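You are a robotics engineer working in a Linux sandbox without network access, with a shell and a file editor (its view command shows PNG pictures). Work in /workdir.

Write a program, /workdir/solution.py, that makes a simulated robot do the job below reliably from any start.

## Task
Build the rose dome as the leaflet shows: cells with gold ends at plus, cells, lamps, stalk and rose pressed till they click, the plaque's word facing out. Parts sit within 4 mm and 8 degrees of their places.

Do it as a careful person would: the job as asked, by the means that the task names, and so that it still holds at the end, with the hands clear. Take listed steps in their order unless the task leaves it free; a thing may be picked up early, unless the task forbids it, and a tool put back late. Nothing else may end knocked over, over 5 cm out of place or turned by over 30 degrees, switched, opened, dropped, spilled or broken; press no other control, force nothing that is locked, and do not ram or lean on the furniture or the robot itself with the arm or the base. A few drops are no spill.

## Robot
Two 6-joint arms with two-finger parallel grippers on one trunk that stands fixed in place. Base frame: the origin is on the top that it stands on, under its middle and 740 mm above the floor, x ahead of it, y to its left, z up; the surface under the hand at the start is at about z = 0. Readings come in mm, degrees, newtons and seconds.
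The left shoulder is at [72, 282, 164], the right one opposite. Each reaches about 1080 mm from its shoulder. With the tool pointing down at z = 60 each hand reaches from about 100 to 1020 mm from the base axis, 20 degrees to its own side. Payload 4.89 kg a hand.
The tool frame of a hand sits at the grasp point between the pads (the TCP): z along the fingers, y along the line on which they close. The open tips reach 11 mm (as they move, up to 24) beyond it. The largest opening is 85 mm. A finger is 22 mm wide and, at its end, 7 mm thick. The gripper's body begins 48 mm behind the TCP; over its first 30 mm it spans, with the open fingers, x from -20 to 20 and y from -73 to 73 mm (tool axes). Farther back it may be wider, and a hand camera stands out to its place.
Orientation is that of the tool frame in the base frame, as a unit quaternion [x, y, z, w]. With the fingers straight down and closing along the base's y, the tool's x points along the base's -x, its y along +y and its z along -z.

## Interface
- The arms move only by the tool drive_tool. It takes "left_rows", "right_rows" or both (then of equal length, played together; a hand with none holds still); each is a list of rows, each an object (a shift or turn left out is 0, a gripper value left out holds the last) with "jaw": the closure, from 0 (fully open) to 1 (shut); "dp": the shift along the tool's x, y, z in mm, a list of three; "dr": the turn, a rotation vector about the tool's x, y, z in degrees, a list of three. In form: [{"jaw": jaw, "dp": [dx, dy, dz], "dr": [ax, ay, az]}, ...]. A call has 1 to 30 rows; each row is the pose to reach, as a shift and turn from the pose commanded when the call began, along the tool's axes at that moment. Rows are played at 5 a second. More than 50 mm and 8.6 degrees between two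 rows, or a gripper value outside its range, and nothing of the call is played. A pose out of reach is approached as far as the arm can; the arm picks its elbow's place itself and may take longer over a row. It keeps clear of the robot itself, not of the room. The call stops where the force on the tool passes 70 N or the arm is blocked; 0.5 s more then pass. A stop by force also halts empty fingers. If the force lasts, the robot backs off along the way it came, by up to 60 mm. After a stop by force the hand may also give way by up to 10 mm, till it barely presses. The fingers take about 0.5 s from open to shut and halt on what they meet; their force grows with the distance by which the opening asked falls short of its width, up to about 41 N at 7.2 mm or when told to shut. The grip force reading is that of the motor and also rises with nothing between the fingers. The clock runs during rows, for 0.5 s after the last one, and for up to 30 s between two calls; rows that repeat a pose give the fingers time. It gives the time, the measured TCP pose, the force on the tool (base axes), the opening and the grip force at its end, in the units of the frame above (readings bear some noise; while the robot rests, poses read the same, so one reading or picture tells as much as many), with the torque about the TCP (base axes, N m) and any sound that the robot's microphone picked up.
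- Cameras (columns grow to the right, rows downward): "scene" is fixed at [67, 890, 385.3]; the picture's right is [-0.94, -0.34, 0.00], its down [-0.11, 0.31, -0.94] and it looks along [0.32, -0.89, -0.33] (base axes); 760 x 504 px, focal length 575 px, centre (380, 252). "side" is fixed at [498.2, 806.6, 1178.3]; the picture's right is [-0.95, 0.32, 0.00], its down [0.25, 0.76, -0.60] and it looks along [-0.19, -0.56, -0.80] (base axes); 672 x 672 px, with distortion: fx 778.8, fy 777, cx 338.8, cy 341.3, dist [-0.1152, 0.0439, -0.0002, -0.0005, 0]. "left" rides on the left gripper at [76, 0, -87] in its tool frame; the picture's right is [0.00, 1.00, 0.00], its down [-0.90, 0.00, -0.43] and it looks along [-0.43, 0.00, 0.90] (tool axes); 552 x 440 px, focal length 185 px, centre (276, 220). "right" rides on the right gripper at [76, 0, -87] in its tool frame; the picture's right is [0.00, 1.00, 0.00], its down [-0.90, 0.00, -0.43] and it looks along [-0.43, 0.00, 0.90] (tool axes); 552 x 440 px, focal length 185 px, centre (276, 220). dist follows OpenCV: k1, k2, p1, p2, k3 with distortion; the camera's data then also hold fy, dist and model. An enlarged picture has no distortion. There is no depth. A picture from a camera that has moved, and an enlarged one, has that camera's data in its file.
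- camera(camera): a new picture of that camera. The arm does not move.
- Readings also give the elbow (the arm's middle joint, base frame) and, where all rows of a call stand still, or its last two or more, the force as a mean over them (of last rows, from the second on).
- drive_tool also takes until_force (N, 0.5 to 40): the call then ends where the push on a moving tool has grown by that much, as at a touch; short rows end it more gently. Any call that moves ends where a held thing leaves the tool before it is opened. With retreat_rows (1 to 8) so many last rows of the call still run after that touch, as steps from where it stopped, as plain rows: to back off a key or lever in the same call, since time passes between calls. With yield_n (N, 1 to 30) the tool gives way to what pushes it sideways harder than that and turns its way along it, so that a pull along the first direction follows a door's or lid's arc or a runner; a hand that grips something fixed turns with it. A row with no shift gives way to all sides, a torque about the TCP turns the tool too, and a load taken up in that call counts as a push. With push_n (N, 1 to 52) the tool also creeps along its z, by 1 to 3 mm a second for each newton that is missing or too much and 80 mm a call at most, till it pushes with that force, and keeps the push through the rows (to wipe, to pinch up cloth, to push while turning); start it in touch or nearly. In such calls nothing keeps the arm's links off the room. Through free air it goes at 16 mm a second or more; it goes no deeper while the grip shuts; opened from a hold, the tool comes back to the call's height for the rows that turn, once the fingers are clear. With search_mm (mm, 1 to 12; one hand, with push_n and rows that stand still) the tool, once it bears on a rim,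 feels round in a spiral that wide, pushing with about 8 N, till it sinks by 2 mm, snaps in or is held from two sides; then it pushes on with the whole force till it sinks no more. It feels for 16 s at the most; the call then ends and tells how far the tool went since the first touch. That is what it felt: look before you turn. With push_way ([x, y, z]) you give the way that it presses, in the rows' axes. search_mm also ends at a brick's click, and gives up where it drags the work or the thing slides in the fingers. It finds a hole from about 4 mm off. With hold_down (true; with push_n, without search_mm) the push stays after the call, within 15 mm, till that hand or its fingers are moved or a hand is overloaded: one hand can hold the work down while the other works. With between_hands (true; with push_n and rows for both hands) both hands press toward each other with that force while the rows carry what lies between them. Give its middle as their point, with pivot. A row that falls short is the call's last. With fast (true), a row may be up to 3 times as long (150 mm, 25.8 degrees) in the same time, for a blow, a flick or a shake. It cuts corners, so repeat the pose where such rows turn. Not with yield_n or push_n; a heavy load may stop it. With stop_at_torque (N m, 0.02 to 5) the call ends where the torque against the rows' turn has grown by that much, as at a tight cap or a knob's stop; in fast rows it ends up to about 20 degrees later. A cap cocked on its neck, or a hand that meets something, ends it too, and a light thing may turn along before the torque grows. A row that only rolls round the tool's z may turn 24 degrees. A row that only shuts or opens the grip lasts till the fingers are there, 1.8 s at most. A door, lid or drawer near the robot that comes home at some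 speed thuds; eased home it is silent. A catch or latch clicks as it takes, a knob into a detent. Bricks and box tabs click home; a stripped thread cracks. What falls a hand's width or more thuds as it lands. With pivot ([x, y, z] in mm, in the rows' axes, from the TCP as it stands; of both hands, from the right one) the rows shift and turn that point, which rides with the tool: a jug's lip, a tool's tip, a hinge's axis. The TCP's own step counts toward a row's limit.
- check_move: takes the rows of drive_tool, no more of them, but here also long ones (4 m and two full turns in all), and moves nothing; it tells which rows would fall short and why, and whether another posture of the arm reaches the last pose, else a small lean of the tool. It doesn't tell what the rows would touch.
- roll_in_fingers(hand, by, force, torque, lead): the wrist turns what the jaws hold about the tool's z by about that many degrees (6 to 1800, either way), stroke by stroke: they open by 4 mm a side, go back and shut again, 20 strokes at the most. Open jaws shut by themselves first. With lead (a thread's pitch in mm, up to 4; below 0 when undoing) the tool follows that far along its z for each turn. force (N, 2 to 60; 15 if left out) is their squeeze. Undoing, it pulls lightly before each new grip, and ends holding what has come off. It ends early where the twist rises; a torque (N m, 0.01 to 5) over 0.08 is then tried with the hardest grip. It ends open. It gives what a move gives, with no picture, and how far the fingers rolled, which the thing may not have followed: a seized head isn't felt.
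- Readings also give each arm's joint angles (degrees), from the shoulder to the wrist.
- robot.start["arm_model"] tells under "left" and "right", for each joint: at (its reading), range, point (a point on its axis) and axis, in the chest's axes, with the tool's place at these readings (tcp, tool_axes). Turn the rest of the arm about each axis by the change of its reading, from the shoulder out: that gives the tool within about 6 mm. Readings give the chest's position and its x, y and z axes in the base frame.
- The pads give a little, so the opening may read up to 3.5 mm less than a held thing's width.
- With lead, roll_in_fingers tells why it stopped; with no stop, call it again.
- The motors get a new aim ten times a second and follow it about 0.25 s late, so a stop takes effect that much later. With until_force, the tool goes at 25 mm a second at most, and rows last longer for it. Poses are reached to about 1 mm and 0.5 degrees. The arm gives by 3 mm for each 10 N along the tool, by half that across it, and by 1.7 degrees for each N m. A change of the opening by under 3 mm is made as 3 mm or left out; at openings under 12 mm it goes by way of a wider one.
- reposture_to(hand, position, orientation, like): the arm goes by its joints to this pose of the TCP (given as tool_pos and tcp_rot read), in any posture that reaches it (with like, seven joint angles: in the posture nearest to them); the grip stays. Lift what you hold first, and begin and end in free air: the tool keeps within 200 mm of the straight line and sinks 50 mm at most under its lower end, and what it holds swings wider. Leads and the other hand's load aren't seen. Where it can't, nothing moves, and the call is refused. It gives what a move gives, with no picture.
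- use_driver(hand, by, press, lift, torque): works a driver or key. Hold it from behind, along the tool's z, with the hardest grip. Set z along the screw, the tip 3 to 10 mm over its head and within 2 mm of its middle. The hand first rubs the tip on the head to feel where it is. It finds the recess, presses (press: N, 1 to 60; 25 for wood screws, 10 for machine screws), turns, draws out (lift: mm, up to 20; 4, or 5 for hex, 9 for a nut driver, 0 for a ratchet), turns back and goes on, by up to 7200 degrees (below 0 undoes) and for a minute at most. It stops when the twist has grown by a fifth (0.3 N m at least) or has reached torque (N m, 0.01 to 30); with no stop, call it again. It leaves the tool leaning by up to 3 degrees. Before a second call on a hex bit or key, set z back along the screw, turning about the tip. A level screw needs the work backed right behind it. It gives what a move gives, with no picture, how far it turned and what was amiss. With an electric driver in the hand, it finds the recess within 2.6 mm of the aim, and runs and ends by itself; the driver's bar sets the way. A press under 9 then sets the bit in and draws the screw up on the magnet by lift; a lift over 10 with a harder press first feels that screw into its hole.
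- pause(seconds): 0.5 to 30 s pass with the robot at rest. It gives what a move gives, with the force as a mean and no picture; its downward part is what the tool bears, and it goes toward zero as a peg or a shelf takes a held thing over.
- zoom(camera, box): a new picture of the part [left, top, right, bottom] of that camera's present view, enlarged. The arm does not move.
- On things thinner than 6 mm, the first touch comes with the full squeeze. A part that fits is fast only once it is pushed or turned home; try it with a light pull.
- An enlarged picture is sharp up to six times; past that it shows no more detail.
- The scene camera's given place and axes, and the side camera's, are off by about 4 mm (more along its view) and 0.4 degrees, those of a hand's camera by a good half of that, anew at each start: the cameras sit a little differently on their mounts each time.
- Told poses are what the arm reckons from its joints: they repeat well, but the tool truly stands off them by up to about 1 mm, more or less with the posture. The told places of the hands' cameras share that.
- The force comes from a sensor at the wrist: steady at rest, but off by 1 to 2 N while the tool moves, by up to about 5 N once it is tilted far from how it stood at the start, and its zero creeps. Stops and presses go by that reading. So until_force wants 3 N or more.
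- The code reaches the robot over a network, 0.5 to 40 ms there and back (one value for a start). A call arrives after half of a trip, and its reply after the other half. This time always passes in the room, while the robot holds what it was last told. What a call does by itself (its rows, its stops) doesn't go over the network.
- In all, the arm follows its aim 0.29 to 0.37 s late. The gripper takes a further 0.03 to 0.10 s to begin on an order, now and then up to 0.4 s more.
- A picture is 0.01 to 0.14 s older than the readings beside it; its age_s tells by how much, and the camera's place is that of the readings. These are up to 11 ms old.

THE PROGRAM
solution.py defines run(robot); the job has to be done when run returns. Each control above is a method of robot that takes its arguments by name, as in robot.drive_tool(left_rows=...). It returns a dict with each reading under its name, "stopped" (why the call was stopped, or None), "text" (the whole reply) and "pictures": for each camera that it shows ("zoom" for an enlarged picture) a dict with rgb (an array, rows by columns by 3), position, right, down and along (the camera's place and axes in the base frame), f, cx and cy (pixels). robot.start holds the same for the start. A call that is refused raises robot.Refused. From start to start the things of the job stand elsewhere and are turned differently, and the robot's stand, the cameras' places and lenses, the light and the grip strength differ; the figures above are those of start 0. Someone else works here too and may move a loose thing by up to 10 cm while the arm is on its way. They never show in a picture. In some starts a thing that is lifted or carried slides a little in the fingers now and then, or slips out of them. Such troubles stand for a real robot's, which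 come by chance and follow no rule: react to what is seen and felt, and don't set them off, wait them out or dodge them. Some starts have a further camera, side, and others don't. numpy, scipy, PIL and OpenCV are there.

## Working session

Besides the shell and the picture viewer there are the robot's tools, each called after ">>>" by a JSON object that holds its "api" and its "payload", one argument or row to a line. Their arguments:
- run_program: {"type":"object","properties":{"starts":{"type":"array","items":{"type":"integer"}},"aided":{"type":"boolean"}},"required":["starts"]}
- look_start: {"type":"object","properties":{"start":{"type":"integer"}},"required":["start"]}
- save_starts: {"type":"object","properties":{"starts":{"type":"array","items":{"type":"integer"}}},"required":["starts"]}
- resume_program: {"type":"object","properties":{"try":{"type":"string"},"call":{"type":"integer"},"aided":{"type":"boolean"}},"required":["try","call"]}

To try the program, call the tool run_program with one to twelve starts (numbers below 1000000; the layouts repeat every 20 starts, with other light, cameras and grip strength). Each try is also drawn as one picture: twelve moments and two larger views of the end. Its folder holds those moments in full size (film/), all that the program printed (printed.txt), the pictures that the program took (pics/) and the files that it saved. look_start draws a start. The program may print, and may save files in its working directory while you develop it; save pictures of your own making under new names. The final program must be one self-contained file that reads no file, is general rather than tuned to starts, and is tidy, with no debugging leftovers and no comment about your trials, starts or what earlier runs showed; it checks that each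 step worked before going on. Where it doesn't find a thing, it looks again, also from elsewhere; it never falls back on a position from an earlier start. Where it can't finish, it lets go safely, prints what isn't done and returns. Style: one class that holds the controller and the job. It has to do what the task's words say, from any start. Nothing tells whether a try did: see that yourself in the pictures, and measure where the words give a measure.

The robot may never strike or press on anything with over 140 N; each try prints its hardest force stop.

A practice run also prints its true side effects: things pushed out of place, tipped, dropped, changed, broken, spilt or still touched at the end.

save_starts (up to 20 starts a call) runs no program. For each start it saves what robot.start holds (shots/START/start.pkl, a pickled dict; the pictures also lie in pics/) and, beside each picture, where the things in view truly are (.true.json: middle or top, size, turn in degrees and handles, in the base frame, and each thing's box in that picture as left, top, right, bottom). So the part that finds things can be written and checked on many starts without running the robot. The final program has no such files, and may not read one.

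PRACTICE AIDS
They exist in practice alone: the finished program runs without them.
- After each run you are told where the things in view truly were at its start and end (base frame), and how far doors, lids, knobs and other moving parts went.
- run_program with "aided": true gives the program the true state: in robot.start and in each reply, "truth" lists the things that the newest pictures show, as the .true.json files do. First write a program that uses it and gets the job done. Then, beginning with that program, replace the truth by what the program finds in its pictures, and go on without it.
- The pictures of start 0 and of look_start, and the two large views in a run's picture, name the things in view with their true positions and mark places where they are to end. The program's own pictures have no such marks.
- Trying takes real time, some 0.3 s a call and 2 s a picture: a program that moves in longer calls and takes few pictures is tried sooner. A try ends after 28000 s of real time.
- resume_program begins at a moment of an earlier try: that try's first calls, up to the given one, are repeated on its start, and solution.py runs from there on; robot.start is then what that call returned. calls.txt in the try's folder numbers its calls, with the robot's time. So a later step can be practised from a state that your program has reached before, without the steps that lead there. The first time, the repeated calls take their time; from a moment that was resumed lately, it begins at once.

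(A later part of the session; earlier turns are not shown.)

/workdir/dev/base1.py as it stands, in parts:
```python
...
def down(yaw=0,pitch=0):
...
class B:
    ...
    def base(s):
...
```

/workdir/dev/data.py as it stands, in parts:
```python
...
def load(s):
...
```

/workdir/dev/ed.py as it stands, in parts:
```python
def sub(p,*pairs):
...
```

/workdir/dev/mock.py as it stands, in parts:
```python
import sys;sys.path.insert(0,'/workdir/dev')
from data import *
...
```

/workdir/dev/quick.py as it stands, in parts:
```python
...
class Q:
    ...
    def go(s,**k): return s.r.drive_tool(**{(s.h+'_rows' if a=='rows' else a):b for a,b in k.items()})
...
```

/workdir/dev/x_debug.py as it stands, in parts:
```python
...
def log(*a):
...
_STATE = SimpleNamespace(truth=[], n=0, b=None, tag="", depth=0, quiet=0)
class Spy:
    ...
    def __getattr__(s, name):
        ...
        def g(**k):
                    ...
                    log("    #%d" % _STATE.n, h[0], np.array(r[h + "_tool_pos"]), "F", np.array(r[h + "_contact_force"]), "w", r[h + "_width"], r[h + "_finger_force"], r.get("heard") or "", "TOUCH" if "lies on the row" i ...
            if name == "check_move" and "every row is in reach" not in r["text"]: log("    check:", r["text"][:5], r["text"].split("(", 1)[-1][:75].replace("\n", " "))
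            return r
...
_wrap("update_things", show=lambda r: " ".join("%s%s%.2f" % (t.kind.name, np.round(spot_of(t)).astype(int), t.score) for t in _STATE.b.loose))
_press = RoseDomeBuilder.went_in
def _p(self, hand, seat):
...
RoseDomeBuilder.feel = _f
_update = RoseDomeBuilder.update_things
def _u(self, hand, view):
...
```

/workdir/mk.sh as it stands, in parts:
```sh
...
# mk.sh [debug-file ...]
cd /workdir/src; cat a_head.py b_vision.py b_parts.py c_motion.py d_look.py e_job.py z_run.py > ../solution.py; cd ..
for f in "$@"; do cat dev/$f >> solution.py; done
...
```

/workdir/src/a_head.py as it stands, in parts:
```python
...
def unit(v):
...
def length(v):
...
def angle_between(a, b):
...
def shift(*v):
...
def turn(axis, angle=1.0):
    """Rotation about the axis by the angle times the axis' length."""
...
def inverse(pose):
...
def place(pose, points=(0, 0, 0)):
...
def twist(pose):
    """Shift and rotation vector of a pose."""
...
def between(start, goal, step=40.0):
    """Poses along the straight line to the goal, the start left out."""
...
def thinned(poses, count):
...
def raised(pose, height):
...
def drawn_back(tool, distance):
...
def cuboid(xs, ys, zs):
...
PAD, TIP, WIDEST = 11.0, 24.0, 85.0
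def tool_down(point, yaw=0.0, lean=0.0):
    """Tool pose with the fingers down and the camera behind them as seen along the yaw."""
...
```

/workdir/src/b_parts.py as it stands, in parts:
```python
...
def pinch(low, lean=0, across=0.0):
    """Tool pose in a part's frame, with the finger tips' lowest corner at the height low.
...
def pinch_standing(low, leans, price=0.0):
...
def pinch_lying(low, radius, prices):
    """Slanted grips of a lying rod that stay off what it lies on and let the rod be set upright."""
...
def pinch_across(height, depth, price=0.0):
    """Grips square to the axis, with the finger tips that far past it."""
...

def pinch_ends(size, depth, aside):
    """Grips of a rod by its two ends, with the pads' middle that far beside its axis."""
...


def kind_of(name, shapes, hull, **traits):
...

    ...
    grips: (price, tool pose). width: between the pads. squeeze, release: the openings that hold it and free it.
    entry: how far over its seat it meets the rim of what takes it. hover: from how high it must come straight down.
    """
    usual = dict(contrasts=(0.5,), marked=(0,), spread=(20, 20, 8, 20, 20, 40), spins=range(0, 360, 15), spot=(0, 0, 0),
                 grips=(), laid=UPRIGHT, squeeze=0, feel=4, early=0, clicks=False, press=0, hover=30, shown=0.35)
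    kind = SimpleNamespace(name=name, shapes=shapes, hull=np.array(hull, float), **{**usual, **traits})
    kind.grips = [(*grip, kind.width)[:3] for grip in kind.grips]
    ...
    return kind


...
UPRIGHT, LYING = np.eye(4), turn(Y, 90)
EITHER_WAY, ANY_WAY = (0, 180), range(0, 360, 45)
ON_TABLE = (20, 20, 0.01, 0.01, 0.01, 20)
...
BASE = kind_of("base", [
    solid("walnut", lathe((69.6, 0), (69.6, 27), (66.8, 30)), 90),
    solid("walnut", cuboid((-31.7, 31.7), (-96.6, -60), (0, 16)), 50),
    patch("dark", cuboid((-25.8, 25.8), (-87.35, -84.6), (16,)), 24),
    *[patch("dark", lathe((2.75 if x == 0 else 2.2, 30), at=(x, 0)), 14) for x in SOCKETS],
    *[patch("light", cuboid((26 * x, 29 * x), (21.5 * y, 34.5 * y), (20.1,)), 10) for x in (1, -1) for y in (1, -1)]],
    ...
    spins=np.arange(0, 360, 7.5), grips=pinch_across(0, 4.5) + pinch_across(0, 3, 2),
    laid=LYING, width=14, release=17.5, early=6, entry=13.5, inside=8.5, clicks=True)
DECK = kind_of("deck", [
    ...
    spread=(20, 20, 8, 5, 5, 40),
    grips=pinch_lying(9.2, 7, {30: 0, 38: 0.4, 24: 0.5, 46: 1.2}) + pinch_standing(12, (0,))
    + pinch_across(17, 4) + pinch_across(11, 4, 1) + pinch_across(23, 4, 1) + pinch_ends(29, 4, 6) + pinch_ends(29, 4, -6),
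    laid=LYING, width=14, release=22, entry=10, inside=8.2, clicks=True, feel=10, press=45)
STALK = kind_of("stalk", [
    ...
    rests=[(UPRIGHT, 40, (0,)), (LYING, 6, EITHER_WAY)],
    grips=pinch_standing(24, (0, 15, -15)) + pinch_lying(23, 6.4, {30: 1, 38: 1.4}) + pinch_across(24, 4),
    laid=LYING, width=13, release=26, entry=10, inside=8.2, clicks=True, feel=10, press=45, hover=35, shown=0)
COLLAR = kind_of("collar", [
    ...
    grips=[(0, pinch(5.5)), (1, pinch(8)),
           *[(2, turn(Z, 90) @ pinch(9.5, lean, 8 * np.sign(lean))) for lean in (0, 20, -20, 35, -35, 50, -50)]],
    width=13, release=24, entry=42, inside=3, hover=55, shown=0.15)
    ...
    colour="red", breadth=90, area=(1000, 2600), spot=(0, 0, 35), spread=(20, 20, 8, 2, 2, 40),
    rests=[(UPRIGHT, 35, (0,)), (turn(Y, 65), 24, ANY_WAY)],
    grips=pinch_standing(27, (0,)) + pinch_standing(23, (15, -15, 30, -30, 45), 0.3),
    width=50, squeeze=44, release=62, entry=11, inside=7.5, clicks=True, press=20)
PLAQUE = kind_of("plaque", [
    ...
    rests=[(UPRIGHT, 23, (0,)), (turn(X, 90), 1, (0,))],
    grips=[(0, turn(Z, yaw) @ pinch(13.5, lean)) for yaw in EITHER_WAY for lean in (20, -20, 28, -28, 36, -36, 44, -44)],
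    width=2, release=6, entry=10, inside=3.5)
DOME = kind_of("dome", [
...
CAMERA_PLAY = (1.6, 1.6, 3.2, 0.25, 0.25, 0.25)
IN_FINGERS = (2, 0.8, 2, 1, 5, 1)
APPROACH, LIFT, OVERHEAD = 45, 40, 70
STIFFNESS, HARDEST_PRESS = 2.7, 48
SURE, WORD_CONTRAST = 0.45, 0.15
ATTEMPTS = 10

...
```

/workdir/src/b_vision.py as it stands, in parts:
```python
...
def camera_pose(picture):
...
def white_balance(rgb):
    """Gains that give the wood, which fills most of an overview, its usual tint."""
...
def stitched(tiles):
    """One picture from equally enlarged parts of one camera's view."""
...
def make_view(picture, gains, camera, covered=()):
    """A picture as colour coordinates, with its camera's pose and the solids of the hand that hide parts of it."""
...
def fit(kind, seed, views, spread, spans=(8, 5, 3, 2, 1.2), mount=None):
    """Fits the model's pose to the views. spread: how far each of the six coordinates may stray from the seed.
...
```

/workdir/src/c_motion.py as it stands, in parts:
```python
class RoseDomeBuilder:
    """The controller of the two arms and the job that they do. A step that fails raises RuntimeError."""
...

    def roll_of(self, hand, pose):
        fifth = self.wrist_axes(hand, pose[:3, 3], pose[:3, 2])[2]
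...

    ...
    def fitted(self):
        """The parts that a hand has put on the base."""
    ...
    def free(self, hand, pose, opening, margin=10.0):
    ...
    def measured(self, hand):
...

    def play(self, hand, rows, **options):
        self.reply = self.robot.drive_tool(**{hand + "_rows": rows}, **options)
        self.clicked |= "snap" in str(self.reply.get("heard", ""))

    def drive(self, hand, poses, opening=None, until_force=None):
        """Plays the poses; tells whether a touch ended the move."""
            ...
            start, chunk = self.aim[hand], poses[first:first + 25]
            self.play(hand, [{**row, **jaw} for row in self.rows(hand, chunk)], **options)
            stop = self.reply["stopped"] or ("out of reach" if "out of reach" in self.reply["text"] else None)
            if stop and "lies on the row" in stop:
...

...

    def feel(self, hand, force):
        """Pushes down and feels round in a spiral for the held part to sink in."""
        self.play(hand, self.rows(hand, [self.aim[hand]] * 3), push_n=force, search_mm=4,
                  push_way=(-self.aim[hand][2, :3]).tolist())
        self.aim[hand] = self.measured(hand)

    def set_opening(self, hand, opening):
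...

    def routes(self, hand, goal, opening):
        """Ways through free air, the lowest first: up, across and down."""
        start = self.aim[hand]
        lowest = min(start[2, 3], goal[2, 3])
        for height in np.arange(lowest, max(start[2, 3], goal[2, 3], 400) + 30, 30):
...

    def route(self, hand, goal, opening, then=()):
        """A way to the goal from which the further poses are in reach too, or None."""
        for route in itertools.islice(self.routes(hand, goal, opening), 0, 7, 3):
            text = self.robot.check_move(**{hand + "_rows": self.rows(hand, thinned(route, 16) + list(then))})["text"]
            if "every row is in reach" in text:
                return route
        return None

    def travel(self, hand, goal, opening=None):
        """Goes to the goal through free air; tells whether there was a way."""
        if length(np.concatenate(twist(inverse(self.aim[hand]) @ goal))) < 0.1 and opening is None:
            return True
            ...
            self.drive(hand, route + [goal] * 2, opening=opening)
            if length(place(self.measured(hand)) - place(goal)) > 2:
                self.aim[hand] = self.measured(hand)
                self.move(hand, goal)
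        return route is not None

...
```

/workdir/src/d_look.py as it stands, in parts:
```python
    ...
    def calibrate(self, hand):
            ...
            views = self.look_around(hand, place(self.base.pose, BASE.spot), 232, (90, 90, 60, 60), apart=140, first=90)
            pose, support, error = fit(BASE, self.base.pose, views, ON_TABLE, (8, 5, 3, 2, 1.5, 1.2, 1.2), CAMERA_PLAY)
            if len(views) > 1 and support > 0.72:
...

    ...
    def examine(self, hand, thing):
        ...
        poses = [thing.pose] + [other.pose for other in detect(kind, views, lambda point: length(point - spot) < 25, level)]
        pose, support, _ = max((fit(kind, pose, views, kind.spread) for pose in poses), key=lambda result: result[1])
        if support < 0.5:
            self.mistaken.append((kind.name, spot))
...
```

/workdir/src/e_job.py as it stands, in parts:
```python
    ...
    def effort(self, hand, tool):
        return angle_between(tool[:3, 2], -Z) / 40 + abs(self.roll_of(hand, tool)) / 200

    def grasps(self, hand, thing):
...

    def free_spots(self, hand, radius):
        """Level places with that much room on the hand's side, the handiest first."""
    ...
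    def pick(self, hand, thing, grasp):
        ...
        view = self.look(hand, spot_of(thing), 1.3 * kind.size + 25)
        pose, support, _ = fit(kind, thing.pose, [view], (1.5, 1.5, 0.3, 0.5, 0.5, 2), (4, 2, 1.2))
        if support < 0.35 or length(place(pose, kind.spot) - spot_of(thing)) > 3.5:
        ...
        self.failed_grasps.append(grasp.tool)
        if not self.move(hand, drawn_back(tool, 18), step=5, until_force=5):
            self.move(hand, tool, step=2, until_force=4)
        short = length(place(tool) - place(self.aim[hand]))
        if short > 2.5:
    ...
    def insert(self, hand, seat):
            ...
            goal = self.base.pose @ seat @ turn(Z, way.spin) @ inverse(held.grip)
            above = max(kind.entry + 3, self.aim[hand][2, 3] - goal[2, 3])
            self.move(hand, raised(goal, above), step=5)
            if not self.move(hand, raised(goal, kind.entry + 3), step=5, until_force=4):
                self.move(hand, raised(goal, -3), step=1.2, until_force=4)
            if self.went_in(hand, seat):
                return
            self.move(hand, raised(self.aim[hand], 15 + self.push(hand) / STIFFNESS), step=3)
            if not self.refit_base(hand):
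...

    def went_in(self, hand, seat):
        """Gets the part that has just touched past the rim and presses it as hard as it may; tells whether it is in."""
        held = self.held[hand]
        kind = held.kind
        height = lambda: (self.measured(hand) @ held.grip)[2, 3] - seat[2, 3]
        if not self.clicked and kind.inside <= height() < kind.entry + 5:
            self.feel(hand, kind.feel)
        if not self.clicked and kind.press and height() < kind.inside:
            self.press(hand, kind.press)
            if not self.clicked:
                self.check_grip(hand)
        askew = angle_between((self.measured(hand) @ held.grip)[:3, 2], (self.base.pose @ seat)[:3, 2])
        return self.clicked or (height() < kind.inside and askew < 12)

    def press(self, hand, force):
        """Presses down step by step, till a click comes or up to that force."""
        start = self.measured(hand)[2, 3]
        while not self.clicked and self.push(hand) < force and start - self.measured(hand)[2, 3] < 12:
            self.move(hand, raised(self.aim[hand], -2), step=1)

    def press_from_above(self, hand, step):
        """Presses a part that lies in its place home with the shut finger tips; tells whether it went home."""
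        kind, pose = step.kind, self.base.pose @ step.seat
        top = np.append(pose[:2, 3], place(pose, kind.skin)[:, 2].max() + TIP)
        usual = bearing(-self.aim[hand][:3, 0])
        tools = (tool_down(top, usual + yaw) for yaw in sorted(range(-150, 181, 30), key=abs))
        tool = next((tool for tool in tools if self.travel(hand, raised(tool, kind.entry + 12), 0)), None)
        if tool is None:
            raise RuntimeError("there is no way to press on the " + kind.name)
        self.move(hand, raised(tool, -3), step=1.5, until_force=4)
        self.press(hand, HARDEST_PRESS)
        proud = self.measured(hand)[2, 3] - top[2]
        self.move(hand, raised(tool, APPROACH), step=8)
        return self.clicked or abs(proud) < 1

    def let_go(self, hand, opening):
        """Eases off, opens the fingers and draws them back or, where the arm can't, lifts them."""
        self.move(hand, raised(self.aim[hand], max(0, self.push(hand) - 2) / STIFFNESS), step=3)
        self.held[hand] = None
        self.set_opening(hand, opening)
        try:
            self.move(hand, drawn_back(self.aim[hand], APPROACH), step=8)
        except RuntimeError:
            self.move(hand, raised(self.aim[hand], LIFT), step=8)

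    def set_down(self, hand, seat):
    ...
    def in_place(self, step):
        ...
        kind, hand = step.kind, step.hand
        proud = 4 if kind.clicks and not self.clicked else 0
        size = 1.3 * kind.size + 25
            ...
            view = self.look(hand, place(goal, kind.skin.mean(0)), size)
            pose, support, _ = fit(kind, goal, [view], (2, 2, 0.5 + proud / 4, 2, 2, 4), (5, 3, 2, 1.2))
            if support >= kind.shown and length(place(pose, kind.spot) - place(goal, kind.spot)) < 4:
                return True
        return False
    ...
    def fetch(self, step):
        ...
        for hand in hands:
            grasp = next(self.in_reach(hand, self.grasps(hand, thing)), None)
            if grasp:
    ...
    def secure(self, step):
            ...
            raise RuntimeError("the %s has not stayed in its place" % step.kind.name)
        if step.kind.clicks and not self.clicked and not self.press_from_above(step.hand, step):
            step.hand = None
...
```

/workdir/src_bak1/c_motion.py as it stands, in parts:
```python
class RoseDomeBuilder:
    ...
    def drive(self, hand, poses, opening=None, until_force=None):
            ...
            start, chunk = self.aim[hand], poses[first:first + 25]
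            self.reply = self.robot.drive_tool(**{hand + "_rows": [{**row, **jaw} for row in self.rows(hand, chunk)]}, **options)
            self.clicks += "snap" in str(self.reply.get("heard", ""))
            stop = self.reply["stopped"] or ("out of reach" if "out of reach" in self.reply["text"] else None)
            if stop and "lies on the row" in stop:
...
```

View /tmp/a.png

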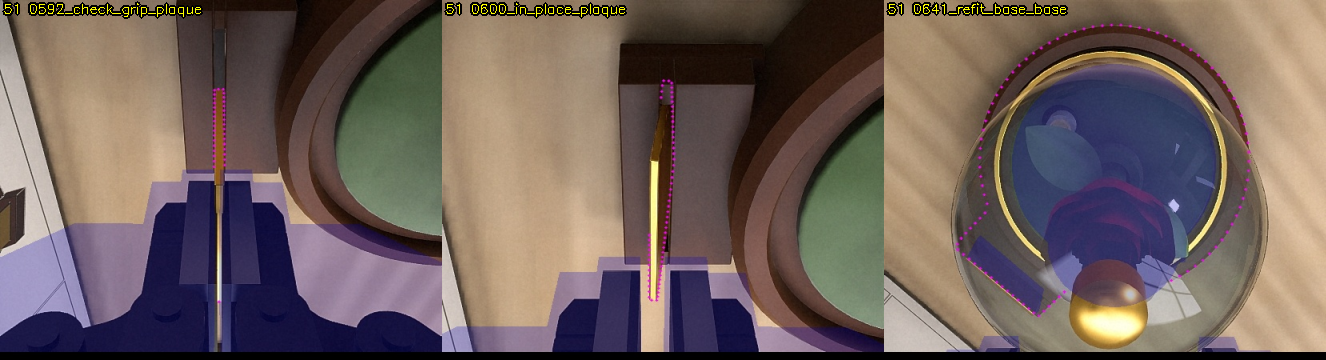

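```bash
cd /workdir && cat > /tmp/e.py <<'E'
import sys;sys.path.insert(0,'/workdir/dev')
from ed import sub
sub('b_parts.py',
'''def pinch_ends(''','''def pinch_ball(height, depth):
    """Grips of a ball on the axis from all sides, with the finger tips that far past its middle."""
    return [(0.3 * (lean != 0), drawn_back(tool_down((0, 0, height), 0, lean), TIP - depth)) for lean in range(-165, 181, 15)]


def pinch_ends(''',
'''    grips=pinch_lying(9.2, 7,''','''    grips=pinch_lying(10.2, 7,''',
'inside=8.2, clicks=True, feel=10, press=45)','inside=8.2, press=18, button=(29, 0))',
'''    grips=pinch_standing(24, (0, 15, -15)) + pinch_lying(23, 6.4, {30: 1, 38: 1.4}) + pinch_across(24, 4),
    laid=LYING, width=13, release=26, entry=10, inside=8.2, clicks=True, feel=10, press=45, hover=35, shown=0)''',
'''    grips=[(*grip, 5) for grip in pinch_standing(37, (0, 15, -15))]
    + pinch_lying(23, 6.4, {30: 1, 38: 1.4}) + pinch_across(24, 4),
    laid=LYING, width=13, release=22, entry=10, inside=8.2, press=18, button=(35, 8.5), hover=35, shown=0)''',
'entry=13.5, inside=8.5, clicks=True)','entry=13.5, inside=8.5, button=(7, 0))',
'''           *[(2, turn(Z, 90) @ pinch(9.5, lean, 8 * np.sign(lean))) for lean in (0, 20, -20, 35, -35, 50, -50)]],''',
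'''           *[(2, turn(Z, yaw) @ pinch(9.5, lean, 8 * np.sign(lean)))
             for yaw in (90, 60, 120) for lean in (0, 20, -20, 35, -35, 50, -50)]],''',
'''    rests=[(UPRIGHT, 35, (0,)), (turn(Y, 65), 24, ANY_WAY)],
    grips=pinch_standing(27, (0,)) + pinch_standing(23, (15, -15, 30, -30, 45), 0.3),
    width=50, squeeze=44, release=62, entry=11, inside=7.5, clicks=True, press=20)''',
'''    rests=[(UPRIGHT, 35, (0,)), (turn(Y, 68), 24, ANY_WAY), (turn(Y, 180), 18, (0,))], grips=pinch_ball(39, 13),
    laid=turn(Y, 68), width=50, squeeze=44, release=62, entry=11, inside=7.5, press=14, button=(52, 0))''',
'pinch(13.5, lean))','pinch(19.5, lean))','width=2, release=6,','width=2, release=14,',
'squeeze=0, feel=4, early=0, clicks=False, press=0,','squeeze=0, early=0, press=0, button=None,',
'''it must come straight down.
''','''it must come straight down.
    inside: below which height over its seat it has passed that rim. early: how high over its seat it is let go.
    press: how hard it may be pressed while it is held. shown: how much of its outline shows once it is fitted.
    button: for a part that clicks, the height of the face to press on and the fingers' opening for that.
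''',
'ATTEMPTS = 10','ATTEMPTS, TAPS, TAP_PITCH = 10, 12, 0.9')
sub('c_motion.py',
'''    def feel(self, hand, force):
        """Pushes down and feels round in a spiral for the held part to sink in."""
        self.play(hand, self.rows(hand, [self.aim[hand]] * 3), push_n=force, search_mm=4,
                  push_way=(-self.aim[hand][2, :3]).tolist())
        self.aim[hand] = self.measured(hand)
''','''    def anchor(self, hand):
        """Reckons the next moves from where the tool is measured to be, so that small errors don't add up."""
        self.aim[hand] = shift(place(self.measured(hand)) - place(self.aim[hand])) @ self.aim[hand]
''',
'''    def play(self, hand, rows, **options):
        self.reply = self.robot.drive_tool(**{hand + "_rows": rows}, **options)
        self.clicked |= "snap" in str(self.reply.get("heard", ""))

''','',
'''            self.play(hand, [{**row, **jaw} for row in self.rows(hand, chunk)], **options)
''','''            self.reply = self.robot.drive_tool(**{hand + "_rows": [{**row, **jaw} for row in self.rows(hand, chunk)]}, **options)
            self.clicked |= "snap" in str(self.reply.get("heard", ""))
''',
'''    def routes(self, hand, goal, opening):
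        """Ways through free air, the lowest first: up, across and down."""
        start = self.aim[hand]
''','''    def routes(self, hand, start, goal, opening):
        """Ways through free air, the lowest first: up, across and down."""
''',
'''        for route in itertools.islice(self.routes(hand, goal, opening), 0, 7, 3):
            text = self.robot.check_move(**{hand + "_rows": self.rows(hand, thinned(route, 16) + list(then))})["text"]
            if "every row is in reach" in text:
                return route
        return None
''','''        start, leads = self.aim[hand], [[]]
        if length(self.outreach(hand, start)) < CRAMPED:
            lead = between(start, shift(60 * unit(self.outreach(hand, start))) @ start, 20)
            leads += [lead] if all(self.free(hand, pose, opening, 4) for pose in lead) else []
        for lead in leads:
            for route in itertools.islice(self.routes(hand, (lead or [start])[-1], goal, opening), 0, 7, 3):
                rows = self.rows(hand, lead[-1:] + thinned(route, 16) + list(then))
                if "every row is in reach" in self.robot.check_move(**{hand + "_rows": rows})["text"]:
                    return lead + route
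        return None
''',
'''    def roll_of(self''','''    def outreach(self, hand, pose):
        """The level way from the arm's foot to its wrist."""
        return (place(drawn_back(pose, self.arm[hand].tool)) - self.arm[hand].foot) * (1, 1, 0)

    def roll_of(self''',
'@ goal))) < 0.1 and','@ goal))) < 1.5 and',
'''            if length(place(self.measured(hand)) - place(goal)) > 2:
                self.aim[hand] = self.measured(hand)
                self.move(hand, goal)
''','''            if length(place(self.measured(hand)) - place(goal)) > 4:
                self.aim[hand] = self.measured(hand)
                self.move(hand, goal)
            self.anchor(hand)
''')
sub('b_parts.py','APPROACH, LIFT, OVERHEAD = 45, 40, 70','APPROACH, LIFT, OVERHEAD, CRAMPED = 45, 40, 70, 290')
sub('d_look.py','(8, 5, 3, 2, 1.5, 1.2, 1.2), CAMERA_PLAY)','(20, 14, 10, 7, 5, 3, 2, 1.2, 1.2), CAMERA_PLAY)',
'''        pose, support, _ = max((fit(kind, pose, views, kind.spread) for pose in poses), key=lambda result: result[1])
''','''        fits = [fit(kind, pose, views, kind.spread) for pose in poses]
        fits = [(pose, support * (place(pose, kind.skin)[:, 2].min() > -4)) for pose, support, _ in fits]
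        pose, support = max(fits, key=lambda result: result[1])
''')
sub('e_job.py',
'''        return angle_between(tool[:3, 2], -Z) / 40 + abs(self.roll_of(hand, tool)) / 200
''','''        cramp = max(0, CRAMPED - 20 - length(self.outreach(hand, tool)))
        return angle_between(tool[:3, 2], -Z) / 40 + abs(self.roll_of(hand, tool)) / 200 + cramp / 40
''',
'''    def free_spots(''','''    def laying_grasp(self, hand, thing):
        """A grasp with which the part can be laid down in its handy attitude, or None."""
        kind, options = thing.kind, self.grasps(hand, thing)
        for grasp in options:
            tilt = min(angle_between((kind.laid @ turn(Z, spin) @ inverse(grasp.grip))[:3, 2], -Z) for spin in kind.spins)
            grasp.price += (tilt / 55) ** 4
        return next(self.in_reach(hand, options), None)

    def free_spots(''',
'grasp = next(self.in_reach(hand, self.grasps(hand, thing)), None)','grasp = self.laying_grasp(hand, thing)',
'(1.5, 1.5, 0.3, 0.5, 0.5, 2), (4, 2, 1.2))','(1.2, 1.2, 0.9, 0.5, 0.5, 2), (4, 2, 1.2))',
'''step=5, until_force=5):
            self.move(hand, tool''','''step=5, until_force=5):
            self.anchor(hand)
            self.move(hand, tool''',
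'''            above = max(kind.entry + 3, self.aim[hand][2, 3] - goal[2, 3])
            self.move(hand, raised(goal, above), step=5)
            if not self.move(hand, raised(goal, kind.entry + 3), step=5, until_force=4):
                self.move(hand, raised(goal, -3), step=1.2, until_force=4)
            if self.went_in(hand, seat):
                return
''','''            self.move(hand, raised(goal, max(kind.entry + 9, self.aim[hand][2, 3] - goal[2, 3])), step=5)
            blocked = self.move(hand, raised(goal, kind.entry + 6), step=5, until_force=4)
            if not blocked and self.tap_in(hand, goal) and self.press_in(hand, seat):
                return
''',
'''    def went_in(self, hand, seat):
        """Gets the part that has just touched past the rim and presses it as hard as it may; tells whether it is in."""
        held = self.held[hand]
        kind = held.kind
        height = lambda: (self.measured(hand) @ held.grip)[2, 3] - seat[2, 3]
        if not self.clicked and kind.inside <= height() < kind.entry + 5:
            self.feel(hand, kind.feel)
        if not self.clicked and kind.press and height() < kind.inside:
            self.press(hand, kind.press)
            if not self.clicked:
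                self.check_grip(hand)
        askew = angle_between((self.measured(hand) @ held.grip)[:3, 2], (self.base.pose @ seat)[:3, 2])
        return self.clicked or (height() < kind.inside and askew < 12)

    def press(self, hand, force):
        """Presses down step by step, till a click comes or up to that force."""
        start = self.measured(hand)[2, 3]
        while not self.clicked and self.push(hand) < force and start - self.measured(hand)[2, 3] < 12:
            self.move(hand, raised(self.aim[hand], -2), step=1)
''','''    def tap_in(self, hand, goal):
        """Taps the held part down on and round the goal; tells whether it got past the rim."""
        kind, missed = self.held[hand].kind, []
        spots = sorted(cuboid(*[np.arange(-4, 4.1, 0.25)] * 2, (0,)), key=length)
        for _ in range(TAPS):
            target = shift(next(spot for spot in spots if all(length(spot - other) > TAP_PITCH for other in missed))) @ goal
            self.anchor(hand)
            clear = raised(self.aim[hand], max(0, goal[2, 3] + kind.entry + 5 - self.aim[hand][2, 3]))
            self.drive(hand, between(self.aim[hand], clear, 5) + [raised(target, kind.entry + 5), raised(target, kind.entry + 3)])
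            touched = self.move(hand, raised(target, -4), step=1.2, until_force=4)
            offset = place(self.measured(hand)) - place(goal)
            if self.clicked or offset[2] < kind.inside:
                return touched or self.clicked
            missed.append(offset * (1, 1, 0))
        return False

    def press_in(self, hand, seat):
        """Presses the held part as hard as the grip allows; tells whether it has clicked or still sits in its place."""
        held = self.held[hand]
        if held.kind.press:
            self.press(hand, held.kind.press, (self.base.pose @ seat @ inverse(held.grip))[2, 3] - 3, held.kind.inside + 3)
            if not self.clicked:
                self.check_grip(hand)
        pose, goal = self.measured(hand) @ held.grip, self.base.pose @ seat
        return self.clicked or (-3 < pose[2, 3] - goal[2, 3] < held.kind.inside and angle_between(pose[:3, 2], goal[:3, 2]) < 12)

    def press(self, hand, force, depth):
        """Presses down step by step till a click comes, up to that force and that depth."""
        floor = self.measured(hand)[2, 3] - depth
        while not self.clicked and self.push(hand) < force and self.measured(hand)[2, 3] > floor:
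            self.move(hand, raised(self.aim[hand], -2), step=1)
''',
'self.press(hand, held.kind.press, (self.base.pose @ seat @ inverse(held.grip))[2, 3] - 3, held.kind.inside + 3)',
'self.press(hand, held.kind.press, (self.measured(hand) @ held.grip)[2, 3] - seat[2, 3] + 3)',
'''home with the shut finger tips; tells whether it went home."""
        kind, pose = step.kind, self.base.pose @ step.seat
        top = np.append(pose[:2, 3], place(pose, kind.skin)[:, 2].max() + TIP)
''','''home with the finger tips; tells whether it went home."""
        kind, (height, opening) = step.kind, step.kind.button
        top = place(self.base.pose @ step.seat) + (height + TIP) * Z
''',
'raised(tool, kind.entry + 12), 0)), None)','raised(tool, kind.entry + 12))), None)',
'''        self.move(hand, raised(tool, -3), step=1.5, until_force=4)
        self.press(hand, HARDEST_PRESS)
        proud = self.measured(hand)[2, 3] - top[2]
        self.move(hand, raised(tool, APPROACH), step=8)
''','''        self.set_opening(hand, opening)
        self.move(hand, raised(tool, -3), step=1.5, until_force=4)
        self.press(hand, HARDEST_PRESS, self.measured(hand)[2, 3] - top[2] + 3)
        proud = self.measured(hand)[2, 3] - top[2]
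        self.let_go(hand, opening)
''',
'''        """Eases off, opens the fingers and draws them back or, where the arm can't, lifts them."""
        self.move(hand, raised(self.aim[hand], max(0, self.push(hand) - 2) / STIFFNESS), step=3)
        self.held[hand] = None
        self.set_opening(hand, opening)
        try:
            self.move(hand, drawn_back(self.aim[hand], APPROACH), step=8)
        except RuntimeError:
            self.move(hand, raised(self.aim[hand], LIFT), step=8)
''','''        """Eases off, opens the fingers and takes them away; they open wider if they drag something along."""
        self.move(hand, raised(self.aim[hand], max(0, self.push(hand) - 2) / STIFFNESS), step=3)
        self.held[hand], start = None, self.aim[hand]
        for wider in (0, 6, 12):
            self.set_opening(hand, opening + wider)
            if not self.withdraw(hand):
                return
            self.move(hand, start, step=3)
        raise RuntimeError("the %s hand does not come free" % hand)

    def withdraw(self, hand):
        """Draws the fingers back or, where the arm can't, lifts them; tells whether they caught on something."""
        try:
            return self.move(hand, drawn_back(self.aim[hand], APPROACH), step=5, until_force=4)
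        except RuntimeError:
            return self.move(hand, raised(self.aim[hand], LIFT), step=5, until_force=4)
''',
'proud = 4 if kind.clicks and not self.clicked else 0','proud = 4 if kind.button and not self.clicked else 0',
'''(2, 2, 0.5 + proud / 4, 2, 2, 4), (5, 3, 2, 1.2))
            if support >= kind.shown and length(place(pose, kind.spot) - place(goal, kind.spot)) < 4:
''','''(2, 2, 0.5 + proud / 4, 4, 4, 1.5), (5, 3, 2, 1.2))
            straight = kind.button or angle_between(pose[:3, 2], goal[:3, 2]) < 5.5
            if support >= kind.shown and straight and length(place(pose, kind.spot) - place(goal, kind.spot)) < 4:
''',
'if step.kind.clicks and','if step.kind.button and')
s=open('/workdir/dev/x_debug.py').read()
a=s.index('_press = RoseDomeBuilder.went_in');b=s.index('_update = RoseDomeBuilder.update_things')
s=s[:a]+'''_press = RoseDomeBuilder.press_in
def _p(self, hand, seat):
    off = lambda: place(self.measured(hand) @ self.held[hand].grip) - place(self.base.pose @ seat)
    h0 = off()[2]; r = _press(self, hand, seat)
    log("  went_in", self.held[hand].kind.name, "touch", h0, "end", off(), "F", self.push(hand), "click" if self.clicked else "", r); return r
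RoseDomeBuilder.press_in = _p
_tap = RoseDomeBuilder.tap_in
def _f(self, hand, goal):
    n = _STATE.n; r = _tap(self, hand, goal)
    log("  taps", self.held[hand].kind.name, (_STATE.n - n) // 2, place(self.measured(hand)) - place(goal), r); return r
RoseDomeBuilder.tap_in = _f
'''+s[b:]
s=s.replace('''            if name == "check_move"''','''                if len(r["text"].split("\\n")[0]) > 0 and not r["stopped"] and "commanded" in r["text"]: log("    TEXT", r["text"][:300])
            if name == "check_move"''')
open('/workdir/dev/x_debug.py','w').write(s)
E
python3 /tmp/e.py && ./mk.sh x_debug.py && cat > dev/ov.py <<'E'
import json,glob,sys,time
exec(''.join(open('/workdir/src/'+f).read() for f in ('a_head.py','b_vision.py','b_parts.py')))
np.set_printoptions(precision=1,suppress=True,linewidth=200)
def pics(run):
    out=[]
    for f in sorted(glob.glob('/workdir/runs/%s/pics/*_zoom.json'%run),key=lambda f:int(f.split('/')[-1].split('_')[0])):
        d=json.load(open(f));d['file']=f[:-4]+'png';d['position']=np.array(d['position']);out.append(d)
    return out
def rgb(d): return dict(d,rgb=cv2.imread(d['file'])[...,::-1].copy())
def overviews(run):
    P=pics(run);i=0
    while i<len(P)-3:
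        if P[i]['position'][2]>480 and all(length(P[i+k]['position']-P[i]['position'])<1 for k in range(4)):
            p=stitched([rgb(d) for d in P[i:i+4]]);g=white_balance(p['rgb']);v=make_view(p,g,camera_pose(p));v.rgb=p['rgb'];v.gains=g;v.file=P[i]['file'];yield v;i+=4
        else: i+=1
E
cat > /tmp/t.py <<'E'
exec(open('/workdir/dev/ov.py').read())
V=list(overviews('032_start44'));g=V[1].gains
P=pics('032_start44')[8:12]
for err in [(0,0,0),(4,0,0),(0,5,0),(-4,-4,3),(0,-5,-5)]:
  for spans in [(8,5,3,2,1.5,1.2,1.2),(20,14,10,7,5,3,2,1.2,1.2)]:
    views=[make_view(rgb(p),g,camera_pose(p)@shift(*err)) for p in P]
    seed=shift(258,87,0)@turn(Z,-84)@shift(0,13.5,0)
    pose,sup,e=fit(BASE,seed,views,ON_TABLE,spans,CAMERA_PLAY)
    print(err,len(spans),round(sup,2),place(pose,(0,-13.5,15)),*twist(e))
E
python3 /tmp/t.py
```

```text
1510 solution.py
(0, 0, 0) 7 0.93 [255.4  84.7  15. ] [-1.5 -2.1 -5. ] [ 0.2 -0.2 -0.1]
(0, 0, 0) 9 0.93 [255.4  84.7  15. ] [-1.5 -2.1 -5. ] [ 0.2 -0.2 -0.1]
(4, 0, 0) 7 0.54 [259.2  88.   15. ] [-2.4  1.3 -2.8] [ 0.1 -0.3 -0.1]
(4, 0, 0) 9 0.93 [255.4  84.7  15. ] [-4.4 -2.2 -5. ] [ 0.2 -0.4 -0.2]
(0, 5, 0) 7 0.58 [260.   86.5  15. ] [-0.7 -2.2 -2.2] [ 0.4 -0.1 -0.1]
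(0, 5, 0) 9 0.91 [255.4  84.7  15. ] [-1.5 -6.3 -4.8] [ 0.3 -0.2 -0.1]
(-4, -4, 3) 7 0.92 [255.4  84.7  15. ] [ 1.4  1.4 -8.1] [ 0.1  0.  -0.1]
(-4, -4, 3) 9 0.92 [255.4  84.7  15. ] [ 1.4  1.4 -8.1] [ 0.1  0.  -0.1]
(0, -5, -5) 7 0.93 [255.4  84.7  15. ] [-1.4  2.1 -0.2] [ 0.  -0.2 -0.1]
(0, -5, -5) 9 0.93 [255.4  84.7  15. ] [-1.4  2.1 -0.2] [ 0.  -0.2 -0.1]
```

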